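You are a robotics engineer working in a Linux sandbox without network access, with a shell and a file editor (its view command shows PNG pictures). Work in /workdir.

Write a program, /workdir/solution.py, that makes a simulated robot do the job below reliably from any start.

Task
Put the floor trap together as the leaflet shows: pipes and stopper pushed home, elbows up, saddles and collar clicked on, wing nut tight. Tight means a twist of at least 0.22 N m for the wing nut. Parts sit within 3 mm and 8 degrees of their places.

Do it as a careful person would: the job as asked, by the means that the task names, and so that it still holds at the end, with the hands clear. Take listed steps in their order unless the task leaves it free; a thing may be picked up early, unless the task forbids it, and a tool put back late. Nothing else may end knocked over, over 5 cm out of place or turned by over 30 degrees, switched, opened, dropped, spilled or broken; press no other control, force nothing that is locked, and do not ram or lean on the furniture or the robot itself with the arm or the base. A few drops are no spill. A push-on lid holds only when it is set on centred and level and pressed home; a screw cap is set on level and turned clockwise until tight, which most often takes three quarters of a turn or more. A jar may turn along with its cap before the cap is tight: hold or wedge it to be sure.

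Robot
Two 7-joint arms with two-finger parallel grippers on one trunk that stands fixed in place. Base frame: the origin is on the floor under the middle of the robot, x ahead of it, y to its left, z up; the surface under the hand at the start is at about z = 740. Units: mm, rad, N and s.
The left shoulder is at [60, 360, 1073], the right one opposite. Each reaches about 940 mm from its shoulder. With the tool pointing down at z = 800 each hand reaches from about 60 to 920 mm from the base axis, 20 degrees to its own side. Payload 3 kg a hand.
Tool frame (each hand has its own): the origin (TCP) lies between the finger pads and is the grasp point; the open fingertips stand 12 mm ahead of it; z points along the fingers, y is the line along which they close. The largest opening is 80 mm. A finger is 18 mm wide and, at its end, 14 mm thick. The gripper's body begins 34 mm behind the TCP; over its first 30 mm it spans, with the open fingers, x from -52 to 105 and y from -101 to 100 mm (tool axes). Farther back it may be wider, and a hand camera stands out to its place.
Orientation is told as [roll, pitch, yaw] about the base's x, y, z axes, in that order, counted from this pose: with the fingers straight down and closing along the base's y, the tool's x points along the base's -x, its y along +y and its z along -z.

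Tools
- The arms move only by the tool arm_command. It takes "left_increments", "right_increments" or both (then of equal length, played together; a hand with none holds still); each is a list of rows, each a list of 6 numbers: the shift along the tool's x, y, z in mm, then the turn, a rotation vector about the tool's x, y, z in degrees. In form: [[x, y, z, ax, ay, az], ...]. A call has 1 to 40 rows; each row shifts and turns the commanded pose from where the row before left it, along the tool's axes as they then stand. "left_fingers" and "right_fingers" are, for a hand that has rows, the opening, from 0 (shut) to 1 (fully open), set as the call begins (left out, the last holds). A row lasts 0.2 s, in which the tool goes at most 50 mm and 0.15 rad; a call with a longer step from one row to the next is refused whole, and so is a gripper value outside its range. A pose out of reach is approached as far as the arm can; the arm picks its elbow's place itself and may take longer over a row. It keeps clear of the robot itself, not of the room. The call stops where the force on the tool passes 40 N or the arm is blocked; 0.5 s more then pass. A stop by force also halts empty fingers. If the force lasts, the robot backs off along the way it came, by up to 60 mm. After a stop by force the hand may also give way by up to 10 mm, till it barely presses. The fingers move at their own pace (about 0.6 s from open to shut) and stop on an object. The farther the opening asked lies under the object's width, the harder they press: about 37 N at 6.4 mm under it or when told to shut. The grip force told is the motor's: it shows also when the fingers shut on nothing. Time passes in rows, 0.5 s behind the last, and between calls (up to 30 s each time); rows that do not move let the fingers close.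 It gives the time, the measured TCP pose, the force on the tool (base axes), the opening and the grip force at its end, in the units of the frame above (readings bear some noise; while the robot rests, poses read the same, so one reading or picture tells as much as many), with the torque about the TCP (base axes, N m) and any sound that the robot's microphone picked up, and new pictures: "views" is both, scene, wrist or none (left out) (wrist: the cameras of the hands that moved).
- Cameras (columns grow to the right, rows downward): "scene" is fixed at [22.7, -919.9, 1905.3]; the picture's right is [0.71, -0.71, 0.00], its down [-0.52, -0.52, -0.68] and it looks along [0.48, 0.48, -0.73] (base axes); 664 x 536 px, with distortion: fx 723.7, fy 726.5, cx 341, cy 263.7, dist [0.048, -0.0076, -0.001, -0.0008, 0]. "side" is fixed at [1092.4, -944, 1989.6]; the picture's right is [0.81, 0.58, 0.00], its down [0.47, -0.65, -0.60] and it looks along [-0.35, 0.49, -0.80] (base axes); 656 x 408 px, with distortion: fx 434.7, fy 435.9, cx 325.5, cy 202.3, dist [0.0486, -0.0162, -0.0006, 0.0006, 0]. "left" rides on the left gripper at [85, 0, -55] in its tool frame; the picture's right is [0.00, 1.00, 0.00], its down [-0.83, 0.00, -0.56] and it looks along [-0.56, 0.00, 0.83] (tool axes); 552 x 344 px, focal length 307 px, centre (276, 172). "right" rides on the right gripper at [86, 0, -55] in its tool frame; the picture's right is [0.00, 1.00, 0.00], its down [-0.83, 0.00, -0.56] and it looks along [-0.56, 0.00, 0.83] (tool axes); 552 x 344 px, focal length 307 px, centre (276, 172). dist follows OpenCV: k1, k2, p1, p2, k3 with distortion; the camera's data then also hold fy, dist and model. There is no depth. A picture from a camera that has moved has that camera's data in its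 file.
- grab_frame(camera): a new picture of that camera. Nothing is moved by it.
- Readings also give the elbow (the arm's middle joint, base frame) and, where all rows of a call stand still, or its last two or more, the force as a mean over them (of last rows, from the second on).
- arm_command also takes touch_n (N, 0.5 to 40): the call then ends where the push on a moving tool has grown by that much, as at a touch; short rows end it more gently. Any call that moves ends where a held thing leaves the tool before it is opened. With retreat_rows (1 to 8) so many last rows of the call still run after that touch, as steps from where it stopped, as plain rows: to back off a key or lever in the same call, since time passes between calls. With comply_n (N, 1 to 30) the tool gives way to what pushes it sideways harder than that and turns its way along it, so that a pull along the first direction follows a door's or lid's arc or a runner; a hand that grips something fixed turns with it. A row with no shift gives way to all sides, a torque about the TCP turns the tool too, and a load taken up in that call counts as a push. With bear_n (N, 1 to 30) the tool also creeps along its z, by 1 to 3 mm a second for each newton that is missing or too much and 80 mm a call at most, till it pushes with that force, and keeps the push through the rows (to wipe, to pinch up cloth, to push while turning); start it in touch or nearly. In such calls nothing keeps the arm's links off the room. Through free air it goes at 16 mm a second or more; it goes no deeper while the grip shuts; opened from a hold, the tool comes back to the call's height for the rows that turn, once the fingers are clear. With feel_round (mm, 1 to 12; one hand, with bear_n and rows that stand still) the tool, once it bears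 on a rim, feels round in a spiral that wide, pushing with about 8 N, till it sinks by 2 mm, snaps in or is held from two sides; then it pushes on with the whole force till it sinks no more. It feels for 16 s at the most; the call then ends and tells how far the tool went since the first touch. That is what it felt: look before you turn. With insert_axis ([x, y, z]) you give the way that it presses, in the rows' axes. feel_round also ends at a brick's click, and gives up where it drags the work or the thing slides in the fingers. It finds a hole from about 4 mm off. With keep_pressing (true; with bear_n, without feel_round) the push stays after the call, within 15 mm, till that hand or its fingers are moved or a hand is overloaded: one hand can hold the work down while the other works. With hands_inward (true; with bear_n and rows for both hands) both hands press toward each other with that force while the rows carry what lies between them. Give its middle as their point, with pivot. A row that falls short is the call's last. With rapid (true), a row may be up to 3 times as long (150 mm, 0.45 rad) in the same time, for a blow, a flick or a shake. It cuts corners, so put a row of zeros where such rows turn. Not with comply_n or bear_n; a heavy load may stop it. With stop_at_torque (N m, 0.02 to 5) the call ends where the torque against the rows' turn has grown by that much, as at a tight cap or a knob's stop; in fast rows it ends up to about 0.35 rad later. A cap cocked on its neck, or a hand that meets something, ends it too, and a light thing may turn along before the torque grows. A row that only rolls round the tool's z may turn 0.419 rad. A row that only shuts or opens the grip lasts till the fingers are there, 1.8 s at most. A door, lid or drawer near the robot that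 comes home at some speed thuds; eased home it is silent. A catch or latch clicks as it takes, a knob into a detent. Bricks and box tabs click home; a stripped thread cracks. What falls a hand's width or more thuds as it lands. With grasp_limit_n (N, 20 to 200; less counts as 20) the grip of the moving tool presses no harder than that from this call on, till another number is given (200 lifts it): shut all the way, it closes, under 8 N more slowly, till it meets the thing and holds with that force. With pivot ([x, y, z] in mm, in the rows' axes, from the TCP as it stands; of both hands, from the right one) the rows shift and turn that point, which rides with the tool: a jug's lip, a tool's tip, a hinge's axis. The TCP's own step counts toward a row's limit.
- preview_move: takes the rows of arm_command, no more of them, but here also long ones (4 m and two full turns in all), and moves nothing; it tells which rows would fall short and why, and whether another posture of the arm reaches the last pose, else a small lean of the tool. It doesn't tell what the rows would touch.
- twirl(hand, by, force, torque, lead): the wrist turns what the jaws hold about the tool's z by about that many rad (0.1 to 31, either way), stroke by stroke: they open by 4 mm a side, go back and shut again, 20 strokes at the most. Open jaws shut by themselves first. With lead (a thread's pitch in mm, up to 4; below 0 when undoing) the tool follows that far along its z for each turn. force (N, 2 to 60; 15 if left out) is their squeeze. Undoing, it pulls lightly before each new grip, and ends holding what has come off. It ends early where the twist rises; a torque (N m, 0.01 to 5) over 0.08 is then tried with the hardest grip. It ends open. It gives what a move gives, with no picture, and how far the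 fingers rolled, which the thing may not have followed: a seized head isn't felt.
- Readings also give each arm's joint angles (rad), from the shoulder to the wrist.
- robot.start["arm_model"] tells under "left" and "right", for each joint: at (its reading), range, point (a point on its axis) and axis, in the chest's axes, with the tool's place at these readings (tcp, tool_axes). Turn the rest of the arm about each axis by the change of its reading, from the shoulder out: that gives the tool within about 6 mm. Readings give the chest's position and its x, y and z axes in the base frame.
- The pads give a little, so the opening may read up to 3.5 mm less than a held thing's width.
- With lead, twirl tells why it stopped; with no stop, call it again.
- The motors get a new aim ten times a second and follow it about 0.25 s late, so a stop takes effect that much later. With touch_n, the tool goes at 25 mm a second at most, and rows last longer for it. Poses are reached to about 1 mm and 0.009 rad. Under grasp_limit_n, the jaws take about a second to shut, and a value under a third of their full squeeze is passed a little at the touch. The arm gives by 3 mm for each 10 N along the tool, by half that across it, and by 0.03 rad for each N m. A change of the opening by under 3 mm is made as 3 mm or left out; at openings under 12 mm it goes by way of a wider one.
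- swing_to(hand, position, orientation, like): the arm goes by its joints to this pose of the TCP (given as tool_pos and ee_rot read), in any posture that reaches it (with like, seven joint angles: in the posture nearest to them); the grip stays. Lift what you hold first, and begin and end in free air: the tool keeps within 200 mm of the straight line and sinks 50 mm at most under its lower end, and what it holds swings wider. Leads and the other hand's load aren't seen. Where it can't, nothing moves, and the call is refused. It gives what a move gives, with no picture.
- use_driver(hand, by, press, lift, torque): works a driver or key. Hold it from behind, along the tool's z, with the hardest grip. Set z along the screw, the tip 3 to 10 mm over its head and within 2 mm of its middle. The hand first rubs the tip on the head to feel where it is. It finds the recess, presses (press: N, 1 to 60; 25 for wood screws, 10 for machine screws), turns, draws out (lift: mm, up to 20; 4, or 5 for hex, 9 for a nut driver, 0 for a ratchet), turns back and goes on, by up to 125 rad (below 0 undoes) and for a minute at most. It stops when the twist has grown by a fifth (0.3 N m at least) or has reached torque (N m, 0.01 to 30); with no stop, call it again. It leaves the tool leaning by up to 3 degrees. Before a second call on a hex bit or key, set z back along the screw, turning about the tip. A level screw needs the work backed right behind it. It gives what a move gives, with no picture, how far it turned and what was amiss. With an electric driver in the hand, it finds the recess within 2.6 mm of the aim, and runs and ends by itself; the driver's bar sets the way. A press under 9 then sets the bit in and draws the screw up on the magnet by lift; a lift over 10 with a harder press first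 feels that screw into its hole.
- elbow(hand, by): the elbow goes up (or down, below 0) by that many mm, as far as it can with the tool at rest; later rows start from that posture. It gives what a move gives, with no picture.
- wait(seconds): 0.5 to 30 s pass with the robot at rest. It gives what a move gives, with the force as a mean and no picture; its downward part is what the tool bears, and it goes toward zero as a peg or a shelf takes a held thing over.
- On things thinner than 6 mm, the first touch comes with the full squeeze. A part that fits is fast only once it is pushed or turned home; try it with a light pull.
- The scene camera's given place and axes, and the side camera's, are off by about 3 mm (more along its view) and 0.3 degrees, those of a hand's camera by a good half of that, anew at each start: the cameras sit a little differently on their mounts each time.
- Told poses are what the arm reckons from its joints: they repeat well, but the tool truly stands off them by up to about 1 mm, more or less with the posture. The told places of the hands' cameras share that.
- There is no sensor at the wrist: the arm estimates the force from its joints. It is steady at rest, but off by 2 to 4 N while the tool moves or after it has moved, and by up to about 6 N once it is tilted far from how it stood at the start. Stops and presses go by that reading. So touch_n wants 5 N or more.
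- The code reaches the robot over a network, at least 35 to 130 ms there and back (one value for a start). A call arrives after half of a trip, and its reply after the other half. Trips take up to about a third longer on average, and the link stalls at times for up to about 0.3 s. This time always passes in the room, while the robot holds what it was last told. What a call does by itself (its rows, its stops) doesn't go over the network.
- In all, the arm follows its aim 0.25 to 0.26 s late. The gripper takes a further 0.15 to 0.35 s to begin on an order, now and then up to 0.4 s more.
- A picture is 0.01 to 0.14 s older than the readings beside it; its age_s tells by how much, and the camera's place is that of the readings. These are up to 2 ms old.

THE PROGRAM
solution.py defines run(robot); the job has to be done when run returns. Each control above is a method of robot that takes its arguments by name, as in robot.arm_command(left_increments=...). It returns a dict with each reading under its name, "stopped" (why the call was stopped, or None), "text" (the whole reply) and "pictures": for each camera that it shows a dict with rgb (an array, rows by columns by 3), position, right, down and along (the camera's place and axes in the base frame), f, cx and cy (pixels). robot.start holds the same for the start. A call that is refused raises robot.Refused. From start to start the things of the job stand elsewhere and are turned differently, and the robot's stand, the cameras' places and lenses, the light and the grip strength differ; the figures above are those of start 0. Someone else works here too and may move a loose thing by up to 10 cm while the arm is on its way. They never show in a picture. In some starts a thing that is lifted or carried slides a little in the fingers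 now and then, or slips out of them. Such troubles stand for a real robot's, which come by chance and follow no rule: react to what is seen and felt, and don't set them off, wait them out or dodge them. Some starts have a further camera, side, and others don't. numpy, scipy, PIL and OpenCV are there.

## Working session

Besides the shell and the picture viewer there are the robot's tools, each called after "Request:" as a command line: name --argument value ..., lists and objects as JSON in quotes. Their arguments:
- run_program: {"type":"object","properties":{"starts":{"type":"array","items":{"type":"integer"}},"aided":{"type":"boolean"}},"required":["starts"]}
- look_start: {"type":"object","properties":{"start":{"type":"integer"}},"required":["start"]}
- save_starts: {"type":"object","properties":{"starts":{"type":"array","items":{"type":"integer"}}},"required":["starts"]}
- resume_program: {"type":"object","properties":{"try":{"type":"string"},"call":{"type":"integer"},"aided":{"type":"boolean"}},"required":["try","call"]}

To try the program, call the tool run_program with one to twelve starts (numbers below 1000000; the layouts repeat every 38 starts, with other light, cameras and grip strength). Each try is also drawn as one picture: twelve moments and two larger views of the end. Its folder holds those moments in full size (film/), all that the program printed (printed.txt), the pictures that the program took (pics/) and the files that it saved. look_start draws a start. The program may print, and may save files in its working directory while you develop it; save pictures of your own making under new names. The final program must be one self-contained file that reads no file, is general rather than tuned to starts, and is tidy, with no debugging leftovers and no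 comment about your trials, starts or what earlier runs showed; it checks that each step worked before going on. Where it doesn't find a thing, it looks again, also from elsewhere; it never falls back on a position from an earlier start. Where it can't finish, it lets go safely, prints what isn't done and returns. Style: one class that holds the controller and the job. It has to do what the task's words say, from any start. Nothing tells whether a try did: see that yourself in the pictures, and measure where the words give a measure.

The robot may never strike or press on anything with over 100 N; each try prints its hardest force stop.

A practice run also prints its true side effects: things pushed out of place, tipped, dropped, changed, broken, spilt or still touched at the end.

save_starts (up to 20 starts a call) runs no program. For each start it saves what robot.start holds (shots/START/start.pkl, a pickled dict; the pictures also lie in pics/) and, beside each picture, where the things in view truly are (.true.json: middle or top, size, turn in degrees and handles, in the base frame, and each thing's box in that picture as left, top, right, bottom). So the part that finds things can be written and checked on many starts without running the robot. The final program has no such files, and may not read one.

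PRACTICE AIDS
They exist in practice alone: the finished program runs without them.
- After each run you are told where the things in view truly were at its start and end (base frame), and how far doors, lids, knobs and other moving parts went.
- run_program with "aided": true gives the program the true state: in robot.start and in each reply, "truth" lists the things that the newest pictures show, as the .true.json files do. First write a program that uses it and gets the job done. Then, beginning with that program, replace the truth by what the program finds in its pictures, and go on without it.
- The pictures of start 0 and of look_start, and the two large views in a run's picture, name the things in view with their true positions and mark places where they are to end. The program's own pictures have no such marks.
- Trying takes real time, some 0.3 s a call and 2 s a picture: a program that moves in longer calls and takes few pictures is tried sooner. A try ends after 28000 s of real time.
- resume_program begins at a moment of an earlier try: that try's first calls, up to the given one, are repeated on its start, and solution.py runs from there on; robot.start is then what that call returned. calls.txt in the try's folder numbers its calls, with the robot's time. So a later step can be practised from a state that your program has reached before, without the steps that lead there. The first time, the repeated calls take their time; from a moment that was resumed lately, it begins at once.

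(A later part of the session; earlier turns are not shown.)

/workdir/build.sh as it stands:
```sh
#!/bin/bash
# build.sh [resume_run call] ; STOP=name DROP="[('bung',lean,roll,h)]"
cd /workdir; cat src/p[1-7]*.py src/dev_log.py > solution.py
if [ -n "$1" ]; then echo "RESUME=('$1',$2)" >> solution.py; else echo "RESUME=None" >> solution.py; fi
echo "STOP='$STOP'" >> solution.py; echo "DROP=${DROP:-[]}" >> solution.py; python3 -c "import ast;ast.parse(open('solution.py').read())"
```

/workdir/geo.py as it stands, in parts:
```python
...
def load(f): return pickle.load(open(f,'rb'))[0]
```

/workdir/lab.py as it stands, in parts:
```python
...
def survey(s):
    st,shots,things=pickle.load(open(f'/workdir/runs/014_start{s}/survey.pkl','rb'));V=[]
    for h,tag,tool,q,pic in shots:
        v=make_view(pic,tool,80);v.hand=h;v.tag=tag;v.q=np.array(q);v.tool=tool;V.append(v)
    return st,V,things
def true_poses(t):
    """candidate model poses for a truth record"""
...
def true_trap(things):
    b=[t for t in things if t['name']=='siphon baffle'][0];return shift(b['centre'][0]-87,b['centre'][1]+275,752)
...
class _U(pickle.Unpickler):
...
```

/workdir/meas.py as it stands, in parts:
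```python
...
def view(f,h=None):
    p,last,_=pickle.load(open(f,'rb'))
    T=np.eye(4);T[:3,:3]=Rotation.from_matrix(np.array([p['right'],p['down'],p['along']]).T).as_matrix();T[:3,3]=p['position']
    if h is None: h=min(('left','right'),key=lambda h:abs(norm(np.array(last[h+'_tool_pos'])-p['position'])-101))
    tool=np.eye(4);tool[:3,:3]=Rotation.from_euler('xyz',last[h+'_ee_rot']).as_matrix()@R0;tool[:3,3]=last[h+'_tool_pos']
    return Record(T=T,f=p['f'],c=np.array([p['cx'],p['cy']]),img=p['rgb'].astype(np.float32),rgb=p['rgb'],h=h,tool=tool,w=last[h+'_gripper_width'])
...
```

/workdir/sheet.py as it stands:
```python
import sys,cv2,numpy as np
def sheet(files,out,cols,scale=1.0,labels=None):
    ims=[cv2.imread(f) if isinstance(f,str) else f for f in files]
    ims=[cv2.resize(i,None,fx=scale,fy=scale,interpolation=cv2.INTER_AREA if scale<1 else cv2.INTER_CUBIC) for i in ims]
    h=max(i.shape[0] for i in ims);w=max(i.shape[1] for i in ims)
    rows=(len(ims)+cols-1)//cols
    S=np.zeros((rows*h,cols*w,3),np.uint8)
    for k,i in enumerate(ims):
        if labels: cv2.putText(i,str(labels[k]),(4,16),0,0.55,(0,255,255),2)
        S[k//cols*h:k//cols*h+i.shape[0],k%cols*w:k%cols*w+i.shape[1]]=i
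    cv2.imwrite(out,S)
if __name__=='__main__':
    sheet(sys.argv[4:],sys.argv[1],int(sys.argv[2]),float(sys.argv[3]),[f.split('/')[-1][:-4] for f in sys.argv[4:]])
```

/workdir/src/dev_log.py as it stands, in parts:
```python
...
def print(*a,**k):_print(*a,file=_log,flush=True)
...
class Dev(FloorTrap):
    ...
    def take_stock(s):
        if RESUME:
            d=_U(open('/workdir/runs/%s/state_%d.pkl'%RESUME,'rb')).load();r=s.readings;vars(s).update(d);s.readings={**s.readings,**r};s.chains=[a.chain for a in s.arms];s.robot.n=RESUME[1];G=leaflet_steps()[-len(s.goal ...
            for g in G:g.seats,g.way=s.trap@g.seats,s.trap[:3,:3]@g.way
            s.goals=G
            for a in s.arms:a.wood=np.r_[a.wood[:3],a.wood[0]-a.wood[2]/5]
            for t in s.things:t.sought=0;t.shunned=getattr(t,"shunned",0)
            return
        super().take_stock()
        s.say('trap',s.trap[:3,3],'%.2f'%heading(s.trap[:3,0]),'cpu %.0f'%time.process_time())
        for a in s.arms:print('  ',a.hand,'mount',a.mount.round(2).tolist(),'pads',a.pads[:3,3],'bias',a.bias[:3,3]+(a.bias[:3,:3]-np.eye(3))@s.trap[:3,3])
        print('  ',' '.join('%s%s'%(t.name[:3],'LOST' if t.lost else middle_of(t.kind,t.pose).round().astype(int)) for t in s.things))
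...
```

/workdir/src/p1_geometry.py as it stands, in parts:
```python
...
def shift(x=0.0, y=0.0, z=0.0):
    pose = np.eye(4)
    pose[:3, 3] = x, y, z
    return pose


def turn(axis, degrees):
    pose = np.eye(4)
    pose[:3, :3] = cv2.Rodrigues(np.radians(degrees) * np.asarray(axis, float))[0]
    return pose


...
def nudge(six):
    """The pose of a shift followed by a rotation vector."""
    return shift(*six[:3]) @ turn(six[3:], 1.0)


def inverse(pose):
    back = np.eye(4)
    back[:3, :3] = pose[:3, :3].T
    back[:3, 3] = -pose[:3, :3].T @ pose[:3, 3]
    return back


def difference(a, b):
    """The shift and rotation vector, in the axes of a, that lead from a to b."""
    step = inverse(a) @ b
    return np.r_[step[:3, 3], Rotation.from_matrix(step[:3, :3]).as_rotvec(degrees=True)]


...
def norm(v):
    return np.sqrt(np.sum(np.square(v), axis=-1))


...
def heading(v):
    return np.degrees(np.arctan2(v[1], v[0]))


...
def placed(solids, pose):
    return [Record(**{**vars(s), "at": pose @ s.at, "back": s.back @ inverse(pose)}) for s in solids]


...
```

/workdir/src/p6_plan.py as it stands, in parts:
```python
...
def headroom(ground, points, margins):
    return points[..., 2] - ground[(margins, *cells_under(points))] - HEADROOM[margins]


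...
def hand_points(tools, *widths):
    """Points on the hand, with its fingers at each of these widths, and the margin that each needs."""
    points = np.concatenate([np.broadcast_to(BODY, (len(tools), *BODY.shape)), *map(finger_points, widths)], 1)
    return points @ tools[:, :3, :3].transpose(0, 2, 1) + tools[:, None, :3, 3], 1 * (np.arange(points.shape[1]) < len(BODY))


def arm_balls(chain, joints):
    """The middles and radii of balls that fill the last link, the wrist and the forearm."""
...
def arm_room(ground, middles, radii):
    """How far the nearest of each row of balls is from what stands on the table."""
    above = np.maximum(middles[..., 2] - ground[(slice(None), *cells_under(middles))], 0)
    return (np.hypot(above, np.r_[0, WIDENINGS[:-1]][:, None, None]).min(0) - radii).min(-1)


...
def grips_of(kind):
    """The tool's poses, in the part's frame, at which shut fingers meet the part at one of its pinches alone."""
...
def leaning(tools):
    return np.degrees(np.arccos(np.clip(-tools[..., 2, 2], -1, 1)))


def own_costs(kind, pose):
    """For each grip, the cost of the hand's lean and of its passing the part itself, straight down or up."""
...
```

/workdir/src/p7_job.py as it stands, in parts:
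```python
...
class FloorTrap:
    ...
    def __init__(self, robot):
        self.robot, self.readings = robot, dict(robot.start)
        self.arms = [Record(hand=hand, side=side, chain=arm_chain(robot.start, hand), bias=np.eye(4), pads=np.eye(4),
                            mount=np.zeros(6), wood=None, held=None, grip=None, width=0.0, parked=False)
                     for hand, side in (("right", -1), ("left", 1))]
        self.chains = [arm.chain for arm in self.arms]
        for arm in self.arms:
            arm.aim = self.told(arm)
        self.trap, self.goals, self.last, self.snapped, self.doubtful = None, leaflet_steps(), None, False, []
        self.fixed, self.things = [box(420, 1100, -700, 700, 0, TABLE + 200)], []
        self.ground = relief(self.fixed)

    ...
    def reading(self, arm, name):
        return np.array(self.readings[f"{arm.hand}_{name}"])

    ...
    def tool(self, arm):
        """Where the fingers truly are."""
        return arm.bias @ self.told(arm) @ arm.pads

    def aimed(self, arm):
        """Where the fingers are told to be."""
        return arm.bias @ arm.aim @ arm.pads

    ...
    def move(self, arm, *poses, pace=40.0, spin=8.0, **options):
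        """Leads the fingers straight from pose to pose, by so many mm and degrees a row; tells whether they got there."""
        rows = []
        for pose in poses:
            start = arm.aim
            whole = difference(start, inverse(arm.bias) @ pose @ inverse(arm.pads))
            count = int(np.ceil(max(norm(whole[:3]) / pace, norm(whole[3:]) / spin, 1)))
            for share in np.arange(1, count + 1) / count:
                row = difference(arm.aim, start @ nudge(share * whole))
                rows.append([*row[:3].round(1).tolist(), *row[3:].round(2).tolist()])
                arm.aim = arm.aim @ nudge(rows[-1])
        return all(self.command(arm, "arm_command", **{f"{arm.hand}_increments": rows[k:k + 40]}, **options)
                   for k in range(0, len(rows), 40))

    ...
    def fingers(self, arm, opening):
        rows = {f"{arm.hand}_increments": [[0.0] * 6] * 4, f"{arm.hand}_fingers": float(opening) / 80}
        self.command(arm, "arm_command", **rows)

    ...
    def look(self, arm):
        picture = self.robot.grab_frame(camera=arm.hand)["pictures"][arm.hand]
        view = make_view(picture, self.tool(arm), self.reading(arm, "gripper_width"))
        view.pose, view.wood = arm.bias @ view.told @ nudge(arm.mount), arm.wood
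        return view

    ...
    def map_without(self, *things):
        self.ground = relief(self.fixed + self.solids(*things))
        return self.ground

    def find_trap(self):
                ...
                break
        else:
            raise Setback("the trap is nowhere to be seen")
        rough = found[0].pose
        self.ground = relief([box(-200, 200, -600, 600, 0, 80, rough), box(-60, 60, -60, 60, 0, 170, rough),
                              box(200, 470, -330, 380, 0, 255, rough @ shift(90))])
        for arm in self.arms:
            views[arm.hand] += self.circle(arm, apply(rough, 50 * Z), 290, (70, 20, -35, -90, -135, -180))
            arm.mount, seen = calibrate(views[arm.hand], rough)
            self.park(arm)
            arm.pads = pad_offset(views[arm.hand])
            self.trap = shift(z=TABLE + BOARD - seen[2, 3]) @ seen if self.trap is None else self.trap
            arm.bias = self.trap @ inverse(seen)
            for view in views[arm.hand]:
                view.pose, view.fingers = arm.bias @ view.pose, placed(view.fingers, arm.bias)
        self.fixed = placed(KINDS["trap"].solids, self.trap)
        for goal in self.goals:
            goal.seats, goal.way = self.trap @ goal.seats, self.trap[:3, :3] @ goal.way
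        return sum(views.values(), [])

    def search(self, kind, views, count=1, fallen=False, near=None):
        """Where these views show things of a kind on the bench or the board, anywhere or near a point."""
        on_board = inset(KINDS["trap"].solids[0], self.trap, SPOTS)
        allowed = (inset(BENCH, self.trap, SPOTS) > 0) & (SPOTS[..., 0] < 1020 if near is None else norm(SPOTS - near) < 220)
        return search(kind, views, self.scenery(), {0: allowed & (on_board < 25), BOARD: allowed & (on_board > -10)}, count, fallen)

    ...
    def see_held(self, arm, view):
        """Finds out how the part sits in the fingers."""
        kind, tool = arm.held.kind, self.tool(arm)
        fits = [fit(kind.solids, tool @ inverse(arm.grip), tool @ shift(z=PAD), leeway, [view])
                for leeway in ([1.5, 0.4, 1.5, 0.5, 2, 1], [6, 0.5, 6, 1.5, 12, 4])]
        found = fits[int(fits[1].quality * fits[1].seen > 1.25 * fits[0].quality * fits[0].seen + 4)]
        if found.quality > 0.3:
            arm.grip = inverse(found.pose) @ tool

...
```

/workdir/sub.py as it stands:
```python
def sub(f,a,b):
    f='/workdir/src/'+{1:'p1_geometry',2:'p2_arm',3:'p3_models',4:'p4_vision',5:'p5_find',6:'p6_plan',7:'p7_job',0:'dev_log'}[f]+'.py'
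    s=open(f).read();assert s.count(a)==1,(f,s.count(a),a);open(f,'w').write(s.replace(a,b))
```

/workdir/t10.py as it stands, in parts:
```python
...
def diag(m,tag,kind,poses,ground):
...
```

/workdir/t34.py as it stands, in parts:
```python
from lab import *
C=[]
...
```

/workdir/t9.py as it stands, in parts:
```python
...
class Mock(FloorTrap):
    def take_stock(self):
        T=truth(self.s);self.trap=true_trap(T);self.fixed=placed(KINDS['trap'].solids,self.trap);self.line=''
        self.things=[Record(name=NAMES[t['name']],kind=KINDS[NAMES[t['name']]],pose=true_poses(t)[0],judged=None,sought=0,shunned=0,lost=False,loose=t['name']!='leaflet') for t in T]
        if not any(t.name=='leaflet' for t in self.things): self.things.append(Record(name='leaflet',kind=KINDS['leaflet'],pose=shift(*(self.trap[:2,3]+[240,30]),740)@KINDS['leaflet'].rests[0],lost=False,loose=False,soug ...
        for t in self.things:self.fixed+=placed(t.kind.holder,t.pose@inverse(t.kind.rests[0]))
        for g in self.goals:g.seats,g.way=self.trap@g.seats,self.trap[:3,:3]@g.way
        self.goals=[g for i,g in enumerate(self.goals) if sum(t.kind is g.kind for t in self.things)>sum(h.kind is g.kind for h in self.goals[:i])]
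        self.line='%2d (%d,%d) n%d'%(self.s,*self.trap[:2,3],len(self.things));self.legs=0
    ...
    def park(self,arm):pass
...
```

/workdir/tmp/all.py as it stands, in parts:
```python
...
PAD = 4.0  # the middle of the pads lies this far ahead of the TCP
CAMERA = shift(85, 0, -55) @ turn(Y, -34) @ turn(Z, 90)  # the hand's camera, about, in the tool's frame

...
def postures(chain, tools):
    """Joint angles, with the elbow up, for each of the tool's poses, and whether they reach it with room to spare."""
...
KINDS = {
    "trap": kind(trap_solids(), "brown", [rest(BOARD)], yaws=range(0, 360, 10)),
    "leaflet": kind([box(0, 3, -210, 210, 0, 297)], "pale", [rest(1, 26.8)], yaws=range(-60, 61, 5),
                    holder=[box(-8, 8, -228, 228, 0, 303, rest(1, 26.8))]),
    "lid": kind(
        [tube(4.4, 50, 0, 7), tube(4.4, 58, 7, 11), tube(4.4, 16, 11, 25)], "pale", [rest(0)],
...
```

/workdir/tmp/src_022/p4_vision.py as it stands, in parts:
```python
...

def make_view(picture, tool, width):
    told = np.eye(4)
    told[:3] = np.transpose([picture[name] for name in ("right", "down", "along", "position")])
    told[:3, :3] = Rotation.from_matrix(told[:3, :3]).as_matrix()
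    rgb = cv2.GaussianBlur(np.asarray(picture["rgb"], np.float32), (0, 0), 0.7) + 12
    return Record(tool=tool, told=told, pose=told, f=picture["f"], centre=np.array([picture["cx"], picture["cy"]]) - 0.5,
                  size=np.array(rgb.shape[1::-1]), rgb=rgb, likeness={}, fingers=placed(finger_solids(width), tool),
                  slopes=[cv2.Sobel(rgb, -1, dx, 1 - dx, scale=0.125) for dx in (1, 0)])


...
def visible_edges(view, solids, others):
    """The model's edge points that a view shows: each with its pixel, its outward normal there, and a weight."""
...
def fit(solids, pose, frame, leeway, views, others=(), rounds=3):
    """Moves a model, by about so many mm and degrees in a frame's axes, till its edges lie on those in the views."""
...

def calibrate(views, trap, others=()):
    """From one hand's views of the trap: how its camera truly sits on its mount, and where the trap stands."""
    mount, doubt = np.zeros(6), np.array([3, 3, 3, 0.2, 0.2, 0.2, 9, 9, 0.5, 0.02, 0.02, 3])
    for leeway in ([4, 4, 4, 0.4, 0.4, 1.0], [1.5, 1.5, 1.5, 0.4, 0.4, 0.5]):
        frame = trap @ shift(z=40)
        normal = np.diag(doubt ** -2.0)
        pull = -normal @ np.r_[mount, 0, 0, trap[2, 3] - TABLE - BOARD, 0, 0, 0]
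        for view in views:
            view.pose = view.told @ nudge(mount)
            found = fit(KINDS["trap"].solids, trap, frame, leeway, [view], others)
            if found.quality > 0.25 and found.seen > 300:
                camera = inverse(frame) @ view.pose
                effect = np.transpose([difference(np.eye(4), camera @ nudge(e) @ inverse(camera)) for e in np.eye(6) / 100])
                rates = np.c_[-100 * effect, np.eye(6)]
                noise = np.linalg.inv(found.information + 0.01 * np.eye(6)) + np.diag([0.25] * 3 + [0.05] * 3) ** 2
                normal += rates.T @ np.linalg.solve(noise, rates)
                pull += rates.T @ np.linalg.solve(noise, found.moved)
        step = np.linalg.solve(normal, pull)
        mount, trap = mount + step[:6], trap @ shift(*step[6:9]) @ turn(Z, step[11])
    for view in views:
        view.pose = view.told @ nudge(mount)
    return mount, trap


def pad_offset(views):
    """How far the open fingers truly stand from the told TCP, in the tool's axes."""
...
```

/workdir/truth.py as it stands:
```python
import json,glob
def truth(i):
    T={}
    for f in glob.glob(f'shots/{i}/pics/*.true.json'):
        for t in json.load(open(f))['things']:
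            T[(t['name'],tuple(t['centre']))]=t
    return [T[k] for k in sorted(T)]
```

```bash
cd /workdir && python3 - <<'E'
import glob,re,numpy as np,collections
D=collections.defaultdict(list)
for f in sorted(glob.glob('runs/02[234]_*/log.txt')):
    for l in open(f):
        if 'TAKE' in l: cur=l.split()[3]+' '+re.search(r'w\d+',l).group(0)+(' home' if 'home' in l else '')
        m=re.match(r'   held \[(.*)\] q (\S+)/(\d+) (\S+)/(\d+)',l)
        if m:D[cur].append((float(m.group(2)),int(m.group(3))))
for k in sorted(D):a=np.array(D[k]);print(k,len(a),'q',np.percentile(a[:,0],[0,50]),'seen',np.percentile(a[:,1],[0,50,100]))
E
```

```text
baffle w32 home 36 q [0.54  0.685] seen [120. 131. 147.]
branch w47 10 q [0.58 0.73] seen [119.  140.5 275. ]
branch w47 home 108 q [0.21 0.73] seen [107. 127. 183.]
bung w12 4 q [0.59  0.635] seen [125.  143.5 155. ]
bung w12 home 76 q [0.22 0.65] seen [ 64. 130. 163.]
bung w30 3 q [0.59 0.61] seen [124. 133. 147.]
bung w30 home 14 q [0.32 0.6 ] seen [101. 143. 162.]
bung w47 3 q [0.5  0.53] seen [131. 137. 141.]
collar w10 home 34 q [0.49 0.6 ] seen [212. 233. 261.]
lid w32 home 30 q [0.68 0.74] seen [235. 245. 251.]
nut w18 1 q [0.74 0.74] seen [84. 84. 84.]
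nut w18 home 30 q [0.57  0.645] seen [74. 81. 91.]
outlet w50 8 q [0.69  0.775] seen [181.  353.5 367. ]
outlet w50 home 36 q [0.26 0.73] seen [246. 277. 334.]
outlet w57 1 q [0.57 0.57] seen [204. 204. 204.]
saddle w16 11 q [0.57 0.64] seen [122. 260. 280.]
saddle w17 2 q [0.58  0.615] seen [176. 177. 178.]
saddle w28 58 q [0.36 0.58] seen [ 35.  43. 353.]
saddle w28 home 98 q [0.22 0.46] seen [139. 215. 253.]
saddle w8 3 q [0.62 0.64] seen [192. 200. 222.]
stopper w43 3 q [0.65 0.73] seen [140. 143. 153.]
stopper w45 1 q [0.61 0.61] seen [139. 139. 139.]
stopper w45 home 36 q [0.63 0.78] seen [34. 39. 51.]
```

```bash
cd /workdir && cp -r src tmp/src_024 && cat > e7.py <<'E'
from sub import sub
sub(2,'''CAMERA = shift(85, 0, -55) @ turn(Y, -34) @ turn(Z, 90)  # the hand's camera, about, in the tool's frame''',
'''CAMERA = shift(85, 0, -55) @ turn(Y, -34.2) @ turn(Z, 90)  # the hand's camera in the tool's frame, but for its mount's error''')
sub(4,'''def make_view(picture, tool, width):
    told = np.eye(4)
    told[:3] = np.transpose([picture[name] for name in ("right", "down", "along", "position")])
    told[:3, :3] = Rotation.from_matrix(told[:3, :3]).as_matrix()
    rgb = cv2.GaussianBlur(np.asarray(picture["rgb"], np.float32), (0, 0), 0.7) + 12
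    return Record(tool=tool, told=told, pose=told, f=picture["f"], centre=np.array([picture["cx"], picture["cy"]]) - 0.5,
''','''def make_view(picture, tool, camera, width):
    rgb = cv2.GaussianBlur(np.asarray(picture["rgb"], np.float32), (0, 0), 0.7) + 12
    return Record(tool=tool, pose=tool @ camera, f=picture["f"], centre=np.array([picture["cx"], picture["cy"]]) - 0.5,
''')
sub(4,'''    """From one hand's views of the trap: how its camera truly sits on its mount, and where the trap stands."""''',
'''    """From one hand's views of the trap: where its camera truly sits on the tool, and where the trap stands."""''')
sub(4,'def calibrate(views, trap, others=()):','def calibrate(views, trap):')
sub(4,'''            view.pose = view.told @ nudge(mount)
            found = fit(KINDS["trap"].solids, trap, frame, leeway, [view], others)''','''            view.pose = view.tool @ CAMERA @ nudge(mount)
            found = fit(KINDS["trap"].solids, trap, frame, leeway, [view])''')
s=open('src/p4_vision.py').read();i=s.index('    for view in views:\n        view.pose = view.told @ nudge(mount)\n    return mount, trap')
open('src/p4_vision.py','w').write(s[:i]+'    return CAMERA @ nudge(mount), trap\n')
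sub(7,'''bias=np.eye(4), pads=np.eye(4),
                            mount=np.zeros(6), wood=None,''','''bias=np.eye(4), camera=CAMERA,
                            wood=None,''')
sub(7,'return arm.bias @ self.told(arm) @ arm.pads','return arm.bias @ self.told(arm)')
sub(7,'return arm.bias @ arm.aim @ arm.pads','return arm.bias @ arm.aim')
sub(7,'inverse(arm.bias) @ pose @ inverse(arm.pads))','inverse(arm.bias) @ pose)')
sub(7,'''        view = make_view(picture, self.tool(arm), self.reading(arm, "gripper_width"))
        view.pose, view.wood = arm.bias @ view.told @ nudge(arm.mount), arm.wood
''','''        view = make_view(picture, self.tool(arm), arm.camera, self.reading(arm, "gripper_width"))
        view.wood = arm.wood
''')
sub(7,'''            arm.mount, seen = calibrate(views[arm.hand], rough)
            self.park(arm)
            arm.pads = pad_offset(views[arm.hand])
''','''            arm.camera, seen = calibrate(views[arm.hand], rough)
            self.park(arm)
''')
sub(7,'view.pose, view.fingers = arm.bias @ view.pose, placed(view.fingers, arm.bias)','view.pose, view.fingers = arm.bias @ view.tool @ arm.camera, placed(view.fingers, arm.bias)')
sub(7,'''        """Finds out how the part sits in the fingers."""
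        kind, tool = arm.held.kind, self.tool(arm)
        fits = [fit(kind.solids, tool @ inverse(arm.grip), tool @ shift(z=PAD), leeway, [view])
                for leeway in ([1.5, 0.4, 1.5, 0.5, 2, 1], [6, 0.5, 6, 1.5, 12, 4])]
''','''        """Finds out how the part has slid in the fingers and, if enough of it shows, how it has turned."""
        solids, tool = arm.held.kind.solids, self.tool(arm)
        pose = tool @ inverse(arm.grip)
        free = np.repeat([True, visible_edges(view, placed(solids, pose), []).weights.sum() > 70], 3)
        fits = [fit(solids, pose, tool @ shift(z=PAD), free * leeway, [view])
                for leeway in ([1.5, 0.6, 1.5, 0.5, 2, 1], [6, 0.6, 6, 1.5, 9, 4])]
''')
sub(0,'''print('  ',a.hand,'mount',a.mount.round(2).tolist(),'pads',a.pads[:3,3],'bias',''','''print('  ',a.hand,'mount',difference(CAMERA,a.camera).round(2).tolist(),'bias',''')
E
python3 e7.py && grep -n "pads\|\.mount\|\.told\b" src/p[1-7]*.py | grep -v "self.told" ; sed -i 's/v=make_view(pic,tool,80);/v=make_view(pic,tool,CAMERA,80);v.told=v.pose;/' lab.py; ./build.sh; cat tmp/plan38.txt | awk '{print $1,$2,$(NF-1),$NF}' | tr '\n' ';'
```

```text
src/p2_arm.py:6:PAD = 4.0  # the middle of the pads lies this far ahead of the TCP
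src/p3_models.py:47:    """A place where the pads can take a part: at the frame's origin, closing along its y."""
0 (695,-80) 23 t21;1 (644,70) 20 t20;2 (644,-80) 23 t26;3 (644,-80) 22 t19;4 (644,-80) 22 t41;5 (694,20) 21 t15;6 (695,20) 21 t16;7 (694,-80) its place.;Not done: lid, nut;8 (644,-80) 18 t65;9 (644,20) 20 t56;10 (694,-30) 21 t25;11 (645,-80) 20 t14;12 (695,70) 20 t14;13 (644,-80) 21 t18;14 (644,-80) 22 t20;15 (644,-30) 19 t14;16 (694,70) 20 t15;17 (644,-30) 21 t19;18 (644,-80) 20 t16;19 (644,-30) 21 t21;20 (694,70) 20 t18;21 (694,20) 23 t19;22 (694,20) 21 t14;23 (644,-80) 20 t17;24 (644,-80) 21 t22;25 (645,20) 20 t15;26 (644,20) 21 t17;27 (644,20) 22 t18;28 (694,-130) 21 t15;29 (645,-80) 22 t26;30 (695,-30) its place.;Not done: lid, nut;31 (644,-80) 21 t17;32 (644,-80) 23 t21;33 (644,-80) 22 t21;34 (644,-30) 21 t35;35 (644,70) 21 t20;36 (644,-30) 20 t22;37 (694,20) 19 t15;
```

```bash
cd /workdir && export OMP_NUM_THREADS=1 && cat > t35.py <<'E'
from t10 import *
ims=[]
for s,n in((7,'bung'),(30,'saddle')):
    m=Mock(Record(start=st));m.s=s;m.take_stock();th=min((t for t in m.things if t.name==n),key=lambda t:norm(t.pose[:2,3]-m.trap[:2,3]-(175,0)))
    lf=[t for t in m.things if t.name=='leaflet'][0];print(s,m.trap[:3,3],th.pose[:3,3],'yaw',heading(th.pose[:3,1]),'leaflet',lf.pose[:3,3],heading(lf.pose[:3,1]))
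    ground=m.map_without(th);diag(m,'take',th.kind,th.pose[None],ground)
    g=grips_of(th.kind);own=own_costs(th.kind,th.pose);c=np.flatnonzero(np.isfinite(own));tools=th.pose@g.tool[c]
    pts,mm=hand_points(tools,g.opening[c],g.width[c]);hr=headroom(ground,pts,mm);hb=hr[:,mm==1].min(1);hf=hr[:,mm==0].min(1)
    for h,ch in zip('rl',m.chains):
        q,ok=postures(ch,tools);a=arm_room(ground,*arm_balls(ch,q));sc=np.minimum(np.minimum(hb,hf),a)
        for i in [i for i in np.argsort(-sc) if ok[i]][:4]:print(h,'w',g.width[c[i]],'lean %.0f'%leaning(tools[i]),'zdir',tools[i][:3,2].round(2),'xdir',tools[i][:3,0].round(2),'body %.0f fing %.0f arm %.0f'%(hb[i],hf[i],a[i]),'elbow %.2f'%q[i,3],pts[i][hr[i].argmin()].round())
    im=np.clip((m.map_without()[0]-740)*1.3,0,255).astype(np.uint8)[50:370,165:615][::-1,::-1];ims.append(cv2.applyColorMap(im,cv2.COLORMAP_TURBO))
    ims.append(cv2.imread(glob.glob(f'shots/{s}/pics/*scene.png')[0])[100:420,100:550])
sheet(ims,'tmp/a.png',2,1.6)
E
python3 t35.py
```

```text
7 [694. -80. 752.] [875. -24. 740.] yaw 26.0 leaflet [934. -50. 741.] 90.0
take grips 1972 own 940 body 49 fingers 836 both 49 | r ik 61 +hand 6 +arm 0 best -46 | l ik 0 +hand 0 +arm 0
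r w 30 lean 45 zdir [ 0.64  0.31 -0.71] xdir [0.64 0.31 0.71] body -33 fing 17 arm -45 elbow 0.88 [781. -50. 793.]
r w 30 lean 40 zdir [ 0.58  0.28 -0.77] xdir [0.69 0.34 0.64] body 26 fing 18 arm -46 elbow 0.84 [887. -52. 759.]
r w 47 lean 40 zdir [ 0.58  0.28 -0.77] xdir [0.69 0.34 0.64] body 11 fing 3 arm -46 elbow 0.77 [891. -60. 744.]
r w 47 lean 35 zdir [ 0.56  0.11 -0.82] xdir [0.8  0.16 0.57] body 10 fing 3 arm -46 elbow 0.63 [880. -63. 744.]
30 [695. -30. 752.] [865.55 -85.84 748.3 ] yaw 37.00000000000001 leaflet [935.   0. 741.] 90.0
take grips 950 own 348 body 17 fingers 142 both 15 | r ik 6 +hand 0 +arm 0 | l ik 0 +hand 0 +arm 0
r w 17.0 lean 30 zdir [ 0.39  0.31 -0.87] xdir [-0.7  -0.51 -0.5 ] body -16 fing -0 arm 17 elbow 0.68 [ 953. -209.  792.]
r w 7.5 lean 39 zdir [ 0.59 -0.22 -0.78] xdir [ 0.72 -0.28  0.63] body 2 fing -0 arm -22 elbow 1.01 [ 862. -142.  741.]
r w 17.0 lean 35 zdir [ 0.45  0.36 -0.82] xdir [-0.66 -0.48 -0.57] body -23 fing -1 arm 12 elbow 0.81 [ 804. -199.  732.]
r w 7.5 lean 34 zdir [ 0.53 -0.19 -0.83] xdir [ 0.77 -0.3   0.56] body 8 fing -0 arm -30 elbow 0.97 [ 861. -142.  741.]
```

View /workdir/tmp/a.png

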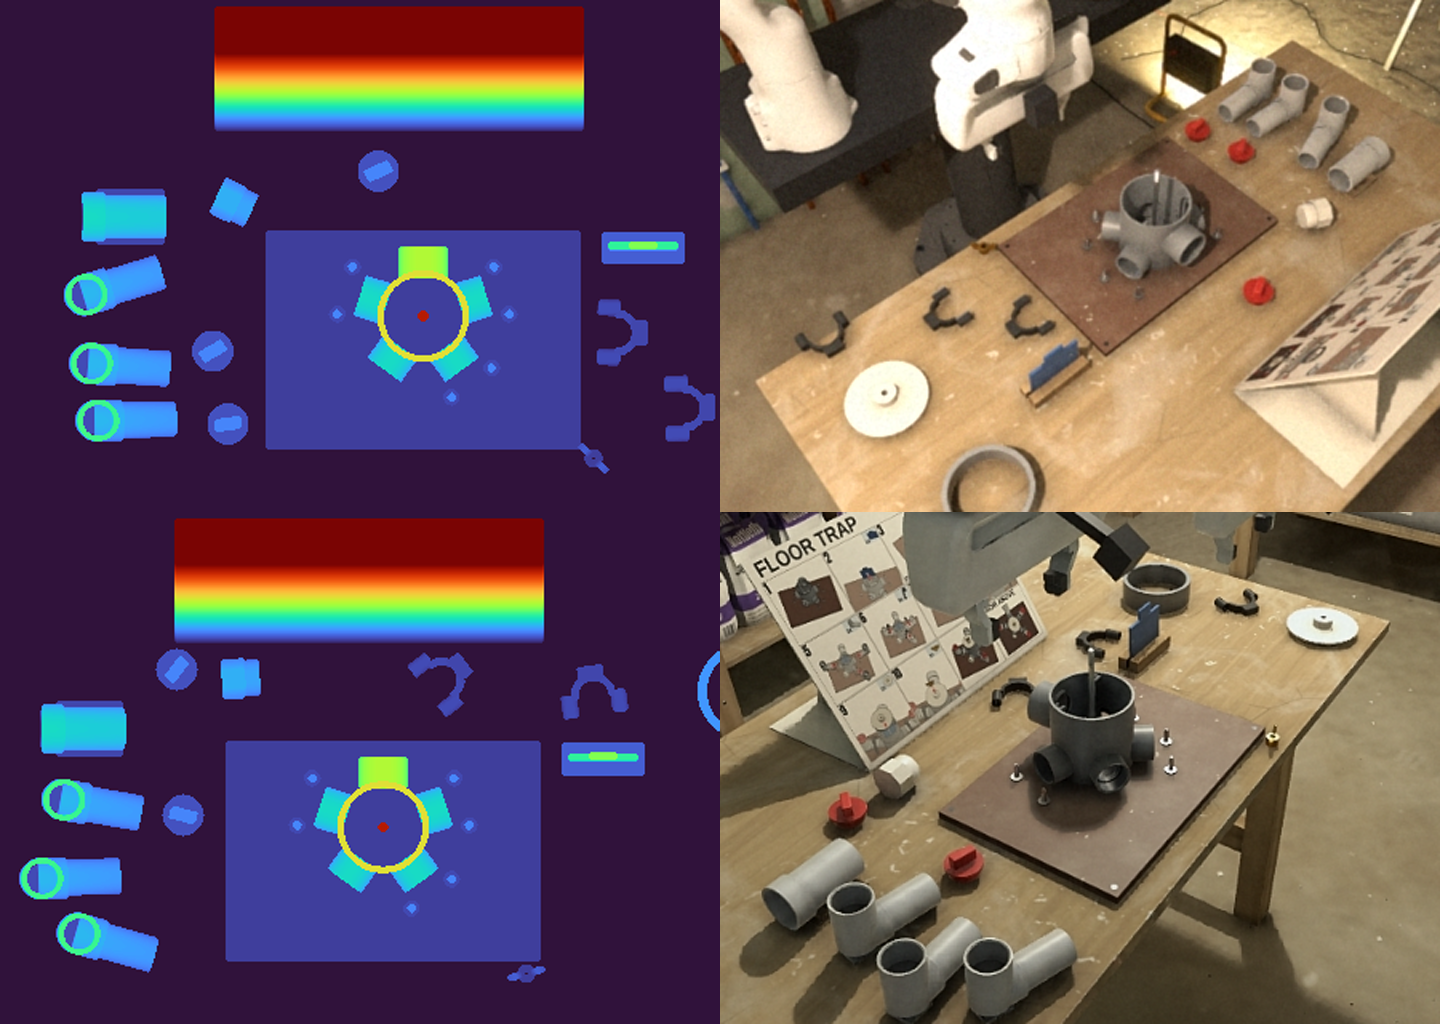

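```bash
cd /workdir && cat > t36.py <<'E'
from lab import *
from truth import truth
for d in sorted(glob.glob('runs/02[34]_*')):
    f=sorted(glob.glob(d+'/state_*.pkl'),key=lambda f:int(f.split('_')[-1][:-4]))[0];S=_U(open(f,'rb')).load();s=int(d.split('start')[1])
    T=[t for t in truth(s) if t['name']=='leaflet'];l=S['things'][0]
    print(s,'LOST' if l.lost else ((l.pose[:3,3]-S['trap'][:3,3]).round(1),round(heading(l.pose[:3,1]),1)),(true_poses(T[0])[0][:3,3]-true_trap(truth(s))[:3,3]).round(1) if T else None)
E
python3 - <<'E'
exec(open('/workdir/t36.py').read().replace('from lab import *','import sys;sys.path.insert(0,"/workdir");from lab import *;from lab import _U'))
E
```

```text
11 (array([ 206.8, -109.4,  -11. ]), np.float64(85.6)) None
13 (array([253.2,  23.7, -11. ]), np.float64(91.0)) None
14 (array([225.7,  81.8, -11. ]), np.float64(95.2)) None
15 (array([246.6,  19.5, -11. ]), np.float64(90.9)) None
4 (array([223.1, -18.1, -11. ]), np.float64(91.1)) None
9 (array([255.9, 100.9, -11. ]), np.float64(91.9)) None
2 (array([261.8, -40.9, -11. ]), np.float64(91.9)) None
20 (array([231.3,  -9.7, -11. ]), np.float64(90.9)) None
22 (array([255.1,  32. , -11. ]), np.float64(89.8)) None
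29 (array([239.6,   0.6, -11. ]), np.float64(90.0)) None
37 (array([251.5,   3. , -11. ]), np.float64(87.9)) None
4 (array([223.1, -18.3, -11. ]), np.float64(91.1)) None
```

Request:
run_program --starts '[7,30,23,34,36,5]'

```text
start 7: the program ran to its end; ended at 1977 s after 1043 calls; force stops 0; side effects: none; picture: runs/025_start7/film.png
truly, at the start (base frame, mm): test bung middle [559.0, 164.0, 756.0], turned -82.0 degrees; test bung middle [650.0, 183.0, 756.0], turned -60.0 degrees; test bung middle [875.0, -24.0, 756.0], turned -64.0 degrees; siphon baffle middle [781.0, -355.0, 787.0], turned -90.0 degrees; sealing lid middle [646.0, -553.0, 752.0], turned -25.0 degrees; inlet branch middle [564.0, 291.0, 777.0], turned -179.0 degrees; pipe saddle middle [579.0, -414.0, 748.0], turned -88.0 degrees; inlet branch middle [632.0, 299.0, 777.0], turned 176.0 degrees; pipe saddle middle [502.0, -568.0, 748.0], turned -3.0 degrees; inlet branch middle [731.0, 307.0, 777.0], turned -163.0 degrees; pipe saddle middle [673.0, -329.0, 748.0], turned -91.0 degrees; blanking stopper middle [835.0, 156.0, 763.0], turned 155.0 degrees; outlet pipe middle [818.0, 294.0, 772.0], turned -180.0 degrees; riser collar middle [859.0, -526.0, 759.0], turned 58.0 degrees; wing nut middle [516.0, -293.0, 750.0], turned 45.0 degrees
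truly, at the end (base frame, mm): test bung middle [569.0, -172.0, 832.0], turned -91.0 degrees; test bung middle [743.0, 68.0, 831.0], turned 89.0 degrees; test bung middle [744.0, -229.0, 831.0], turned -92.0 degrees; siphon baffle middle [719.0, -80.0, 830.0], turned -90.0 degrees; sealing lid middle [695.0, -80.0, 892.0], turned -146.0 degrees; inlet branch middle [598.0, -150.0, 791.0], turned -54.0 degrees; pipe saddle middle [727.0, 18.0, 784.0], turned 72.0 degrees; inlet branch middle [732.0, 33.0, 791.0], turned 162.0 degrees; pipe saddle middle [612.0, -141.0, 784.0], turned 36.0 degrees; inlet branch middle [732.0, -194.0, 791.0], turned 18.0 degrees; pipe saddle middle [727.0, -178.0, 784.0], turned -72.0 degrees; outlet pipe middle [804.0, -80.0, 814.0], turned 90.0 degrees; riser collar middle [695.0, -80.0, 868.0], turned -7.0 degrees; wing nut middle [695.0, -80.0, 915.0], turned 23.0 degrees

start 30: the program ran to its end; ended at 893 s after 460 calls; force stops 0; side effects: none; picture: runs/025_start30/film.png
truly, at the start (base frame, mm): test bung middle [607.0, 490.0, 756.0], turned 143.0 degrees; test bung middle [892.0, 228.0, 756.0], turned 143.0 degrees; test bung middle [710.0, 220.0, 756.0], turned -105.0 degrees; siphon baffle middle [782.0, -305.0, 787.0], turned -90.0 degrees; sealing lid middle [576.0, -535.0, 752.0], turned -87.0 degrees; inlet branch middle [552.0, 316.0, 777.0], turned 164.0 degrees; pipe saddle middle [721.0, -533.0, 748.0], turned 154.0 degrees; inlet branch middle [632.0, 361.0, 777.0], turned -178.0 degrees; pipe saddle middle [866.0, -292.0, 748.0], turned 8.0 degrees; inlet branch middle [723.0, 334.0, 777.0], turned 170.0 degrees; pipe saddle middle [883.0, -109.0, 748.0], turned -53.0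 degrees; blanking stopper middle [881.0, 148.0, 763.0], turned -176.0 degrees; outlet pipe middle [818.0, 345.0, 772.0], turned -180.0 degrees; riser collar middle [865.0, -484.0, 759.0], turned 131.0 degrees; wing nut middle [512.0, -209.0, 750.0], turned 105.0 degrees
truly, at the end (base frame, mm): test bung middle [607.0, 490.0, 756.0], turned 143.0 degrees; test bung middle [892.0, 228.0, 756.0], turned 143.0 degrees; test bung middle [710.0, 220.0, 756.0], turned -105.0 degrees; siphon baffle middle [719.0, -30.0, 830.0], turned 90.0 degrees; sealing lid middle [576.0, -535.0, 752.0], turned -87.0 degrees; inlet branch middle [598.0, -100.0, 791.0], turned -54.0 degrees; pipe saddle middle [727.0, 68.0, 784.0], turned -108.0 degrees; inlet branch middle [732.0, 84.0, 791.0], turned 162.0 degrees; pipe saddle middle [727.0, -128.0, 784.0], turned -72.0 degrees; inlet branch middle [732.0, -144.0, 791.0], turned 18.0 degrees; pipe saddle middle [883.0, -109.0, 748.0], turned -53.0 degrees; blanking stopper middle [630.0, 17.0, 777.0], turned -126.0 degrees; outlet pipe middle [804.0, -30.0, 814.0], turned 90.0 degrees; riser collar middle [865.0, -484.0, 759.0], turned 131.0 degrees; wing nut middle [512.0, -209.0, 750.0], turned 105.0 degrees

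start 23: the program ran to its end; ended at 1677 s after 934 calls; force stops 0; side effects: none; picture: runs/025_start23/film.png
truly, at the start (base frame, mm): test bung middle [792.0, 92.0, 756.0], turned -4.0 degrees; test bung middle [567.0, 165.0, 756.0], turned 35.0 degrees; test bung middle [868.0, 194.0, 756.0], turned 70.0 degrees; siphon baffle middle [731.0, -355.0, 787.0], turned -90.0 degrees; sealing lid middle [536.0, -575.0, 752.0], turned -98.0 degrees; inlet branch middle [516.0, 297.0, 777.0], turned 179.0 degrees; pipe saddle middle [462.0, -316.0, 748.0], turned 138.0 degrees; inlet branch middle [593.0, 314.0, 777.0], turned -173.0 degrees; pipe saddle middle [590.0, -361.0, 748.0], turned -102.0 degrees; inlet branch middle [681.0, 328.0, 777.0], turned 175.0 degrees; pipe saddle middle [826.0, -139.0, 748.0], turned -66.0 degrees; blanking stopper middle [743.0, 182.0, 763.0], turned 174.0 degrees; outlet pipe middle [768.0, 295.0, 772.0], turned -180.0 degrees; riser collar middle [855.0, -391.0, 759.0], turned -175.0 degrees; wing nut middle [667.0, -442.0, 750.0], turned 95.0 degrees
truly, at the end (base frame, mm): test bung middle [694.0, -229.0, 831.0], turned 91.0 degrees; test bung middle [694.0, 69.0, 832.0], turned 90.0 degrees; test bung middle [519.0, -172.0, 831.0], turned -89.0 degrees; siphon baffle middle [669.0, -80.0, 830.0], turned 90.0 degrees; sealing lid middle [645.0, -80.0, 892.0], turned -41.0 degrees; inlet branch middle [548.0, -150.0, 791.0], turned -54.0 degrees; pipe saddle middle [562.0, -141.0, 784.0], turned -144.0 degrees; inlet branch middle [682.0, -194.0, 791.0], turned 18.0 degrees; pipe saddle middle [677.0, 18.0, 784.0], turned -108.0 degrees; inlet branch middle [682.0, 33.0, 791.0], turned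 162.0 degrees; pipe saddle middle [677.0, -178.0, 784.0], turned -72.0 degrees; blanking stopper middle [580.0, -33.0, 777.0], turned -126.0 degrees; outlet pipe middle [754.0, -80.0, 814.0], turned 90.0 degrees; riser collar middle [645.0, -80.0, 868.0], turned -139.0 degrees; wing nut middle [645.0, -80.0, 915.0], turned 108.0 degrees

start 34: the program ran to its end; ended at 1808 s after 964 calls; force stops 0; side effects: none; picture: runs/025_start34/film.png
truly, at the start (base frame, mm): test bung middle [669.0, 236.0, 756.0], turned 14.0 degrees; test bung middle [816.0, 92.0, 756.0], turned -165.0 degrees; test bung middle [536.0, 210.0, 756.0], turned 15.0 degrees; siphon baffle middle [731.0, -305.0, 787.0], turned -90.0 degrees; sealing lid middle [611.0, -538.0, 752.0], turned -93.0 degrees; inlet branch middle [510.0, 371.0, 777.0], turned 160.0 degrees; pipe saddle middle [706.0, -423.0, 748.0], turned 158.0 degrees; inlet branch middle [608.0, 369.0, 777.0], turned -176.0 degrees; pipe saddle middle [603.0, -328.0, 748.0], turned -168.0 degrees; inlet branch middle [683.0, 348.0, 777.0], turned 177.0 degrees; pipe saddle middle [811.0, -54.0, 748.0], turned -156.0 degrees; blanking stopper middle [786.0, 191.0, 763.0], turned -154.0 degrees; outlet pipe middle [768.0, 345.0, 772.0], turned -180.0 degrees; riser collar middle [847.0, -403.0, 759.0], turned -61.0 degrees; wing nut middle [549.0, -427.0, 750.0], turned -168.0 degrees
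truly, at the end (base frame, mm): test bung middle [859.0, -253.0, 763.0], turned -58.0 degrees; test bung middle [860.0, -71.0, 756.0], turned -162.0 degrees; test bung middle [876.0, -104.0, 763.0], turned -109.0 degrees; siphon baffle middle [669.0, -30.0, 830.0], turned 90.0 degrees; sealing lid middle [611.0, -538.0, 752.0], turned -93.0 degrees; inlet branch middle [548.0, -100.0, 791.0], turned -54.0 degrees; pipe saddle middle [562.0, -91.0, 784.0], turned -144.0 degrees; inlet branch middle [682.0, 83.0, 791.0], turned 162.0 degrees; pipe saddle middle [677.0, 68.0, 784.0], turned -108.0 degrees; inlet branch middle [664.0, -175.0, 779.0], turned 10.0 degrees; pipe saddle middle [675.0, -129.0, 787.0], turned 107.0 degrees; blanking stopper middle [580.0, 17.0, 777.0], turned -126.0 degrees; outlet pipe middle [754.0, -30.0, 814.0], turned 90.0 degrees; riser collar middle [847.0, -403.0, 759.0], turned -61.0 degrees; wing nut middle [549.0, -427.0, 750.0], turned -168.0 degrees

start 36: the program ran to its end; ended at 1574 s after 884 calls; force stops 1, the hardest at 40 N; side effects: none; picture: runs/025_start36/film.png
truly, at the start (base frame, mm): test bung middle [497.0, 244.0, 756.0], turned 89.0 degrees; test bung middle [576.0, 242.0, 756.0], turned -50.0 degrees; test bung middle [796.0, 2.0, 756.0], turned -133.0 degrees; siphon baffle middle [731.0, -305.0, 787.0], turned -90.0 degrees; sealing lid middle [667.0, -465.0, 752.0], turned -80.0 degrees; inlet branch middle [504.0, 371.0, 777.0], turned 161.0 degrees; pipe saddle middle [504.0, -465.0, 748.0], turned -121.0 degrees; inlet branch middle [596.0, 359.0, 777.0], turned -170.0 degrees; pipe saddle middle [828.0, -294.0, 748.0], turned -86.0 degrees; inlet branch middle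 [674.0, 309.0, 777.0], turned 179.0 degrees; pipe saddle middle [634.0, -298.0, 748.0], turned 93.0 degrees; blanking stopper middle [811.0, 244.0, 763.0], turned -161.0 degrees; outlet pipe middle [768.0, 345.0, 772.0], turned -180.0 degrees; riser collar middle [913.0, -460.0, 759.0], turned 158.0 degrees; wing nut middle [489.0, -377.0, 750.0], turned -37.0 degrees
truly, at the end (base frame, mm): test bung middle [693.0, 118.0, 831.0], turned 90.0 degrees; test bung middle [694.0, -178.0, 832.0], turned 90.0 degrees; test bung middle [519.0, -122.0, 832.0], turned -90.0 degrees; siphon baffle middle [669.0, -30.0, 830.0], turned 90.0 degrees; sealing lid middle [645.0, -30.0, 892.0], turned -52.0 degrees; inlet branch middle [548.0, -100.0, 791.0], turned -54.0 degrees; pipe saddle middle [562.0, -91.0, 784.0], turned -144.0 degrees; inlet branch middle [682.0, 83.0, 791.0], turned 162.0 degrees; pipe saddle middle [677.0, 68.0, 784.0], turned -108.0 degrees; inlet branch middle [682.0, -144.0, 791.0], turned 18.0 degrees; pipe saddle middle [677.0, -128.0, 784.0], turned -72.0 degrees; blanking stopper middle [580.0, 17.0, 777.0], turned -126.0 degrees; outlet pipe middle [754.0, -30.0, 814.0], turned 90.0 degrees; riser collar middle [645.0, -30.0, 868.0], turned -145.0 degrees; wing nut middle [645.0, -30.0, 915.0], turned -19.0 degrees

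start 5: the program ran to its end; ended at 1529 s after 885 calls; force stops 0; side effects: none; picture: runs/025_start5/film.png
truly, at the start (base frame, mm): test bung middle [630.0, 286.0, 756.0], turned 2.0 degrees; test bung middle [855.0, 180.0, 756.0], turned 41.0 degrees; test bung middle [759.0, 295.0, 756.0], turned 133.0 degrees; siphon baffle middle [781.0, -255.0, 787.0], turned -90.0 degrees; sealing lid middle [677.0, -461.0, 752.0], turned -77.0 degrees; inlet branch middle [547.0, 371.0, 777.0], turned 176.0 degrees; pipe saddle middle [642.0, -334.0, 748.0], turned -78.0 degrees; inlet branch middle [625.0, 398.0, 777.0], turned 174.0 degrees; pipe saddle middle [912.0, -301.0, 748.0], turned -119.0 degrees; inlet branch middle [728.0, 428.0, 777.0], turned -162.0 degrees; pipe saddle middle [847.0, -142.0, 748.0], turned -132.0 degrees; blanking stopper middle [868.0, 271.0, 763.0], turned -166.0 degrees; outlet pipe middle [818.0, 394.0, 772.0], turned -180.0 degrees; riser collar middle [854.0, -433.0, 759.0], turned -100.0 degrees; wing nut middle [576.0, -238.0, 750.0], turned -70.0 degrees
truly, at the end (base frame, mm): test bung middle [569.0, -73.0, 831.0], turned 89.0 degrees; test bung middle [744.0, -129.0, 831.0], turned -88.0 degrees; test bung middle [744.0, 168.0, 831.0], turned 91.0 degrees; siphon baffle middle [719.0, 20.0, 830.0], turned 90.0 degrees; sealing lid middle [695.0, 21.0, 892.0], turned -34.0 degrees; inlet branch middle [732.0, -94.0, 791.0], turned 18.0 degrees; pipe saddle middle [612.0, -41.0, 784.0], turned -144.0 degrees; inlet branch middle [732.0, 133.0, 791.0], turned 162.0 degrees; pipe saddle middle [727.0, 118.0, 784.0], turned 72.0 degrees; inlet branch middle [598.0, -50.0, 791.0], turned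 -54.0 degrees; pipe saddle middle [727.0, -78.0, 784.0], turned -72.0 degrees; blanking stopper middle [630.0, 67.0, 777.0], turned -126.0 degrees; outlet pipe middle [804.0, 20.0, 814.0], turned 90.0 degrees; riser collar middle [695.0, 20.0, 868.0], turned -142.0 degrees; wing nut middle [695.0, 20.0, 915.0], turned 169.0 degrees
```

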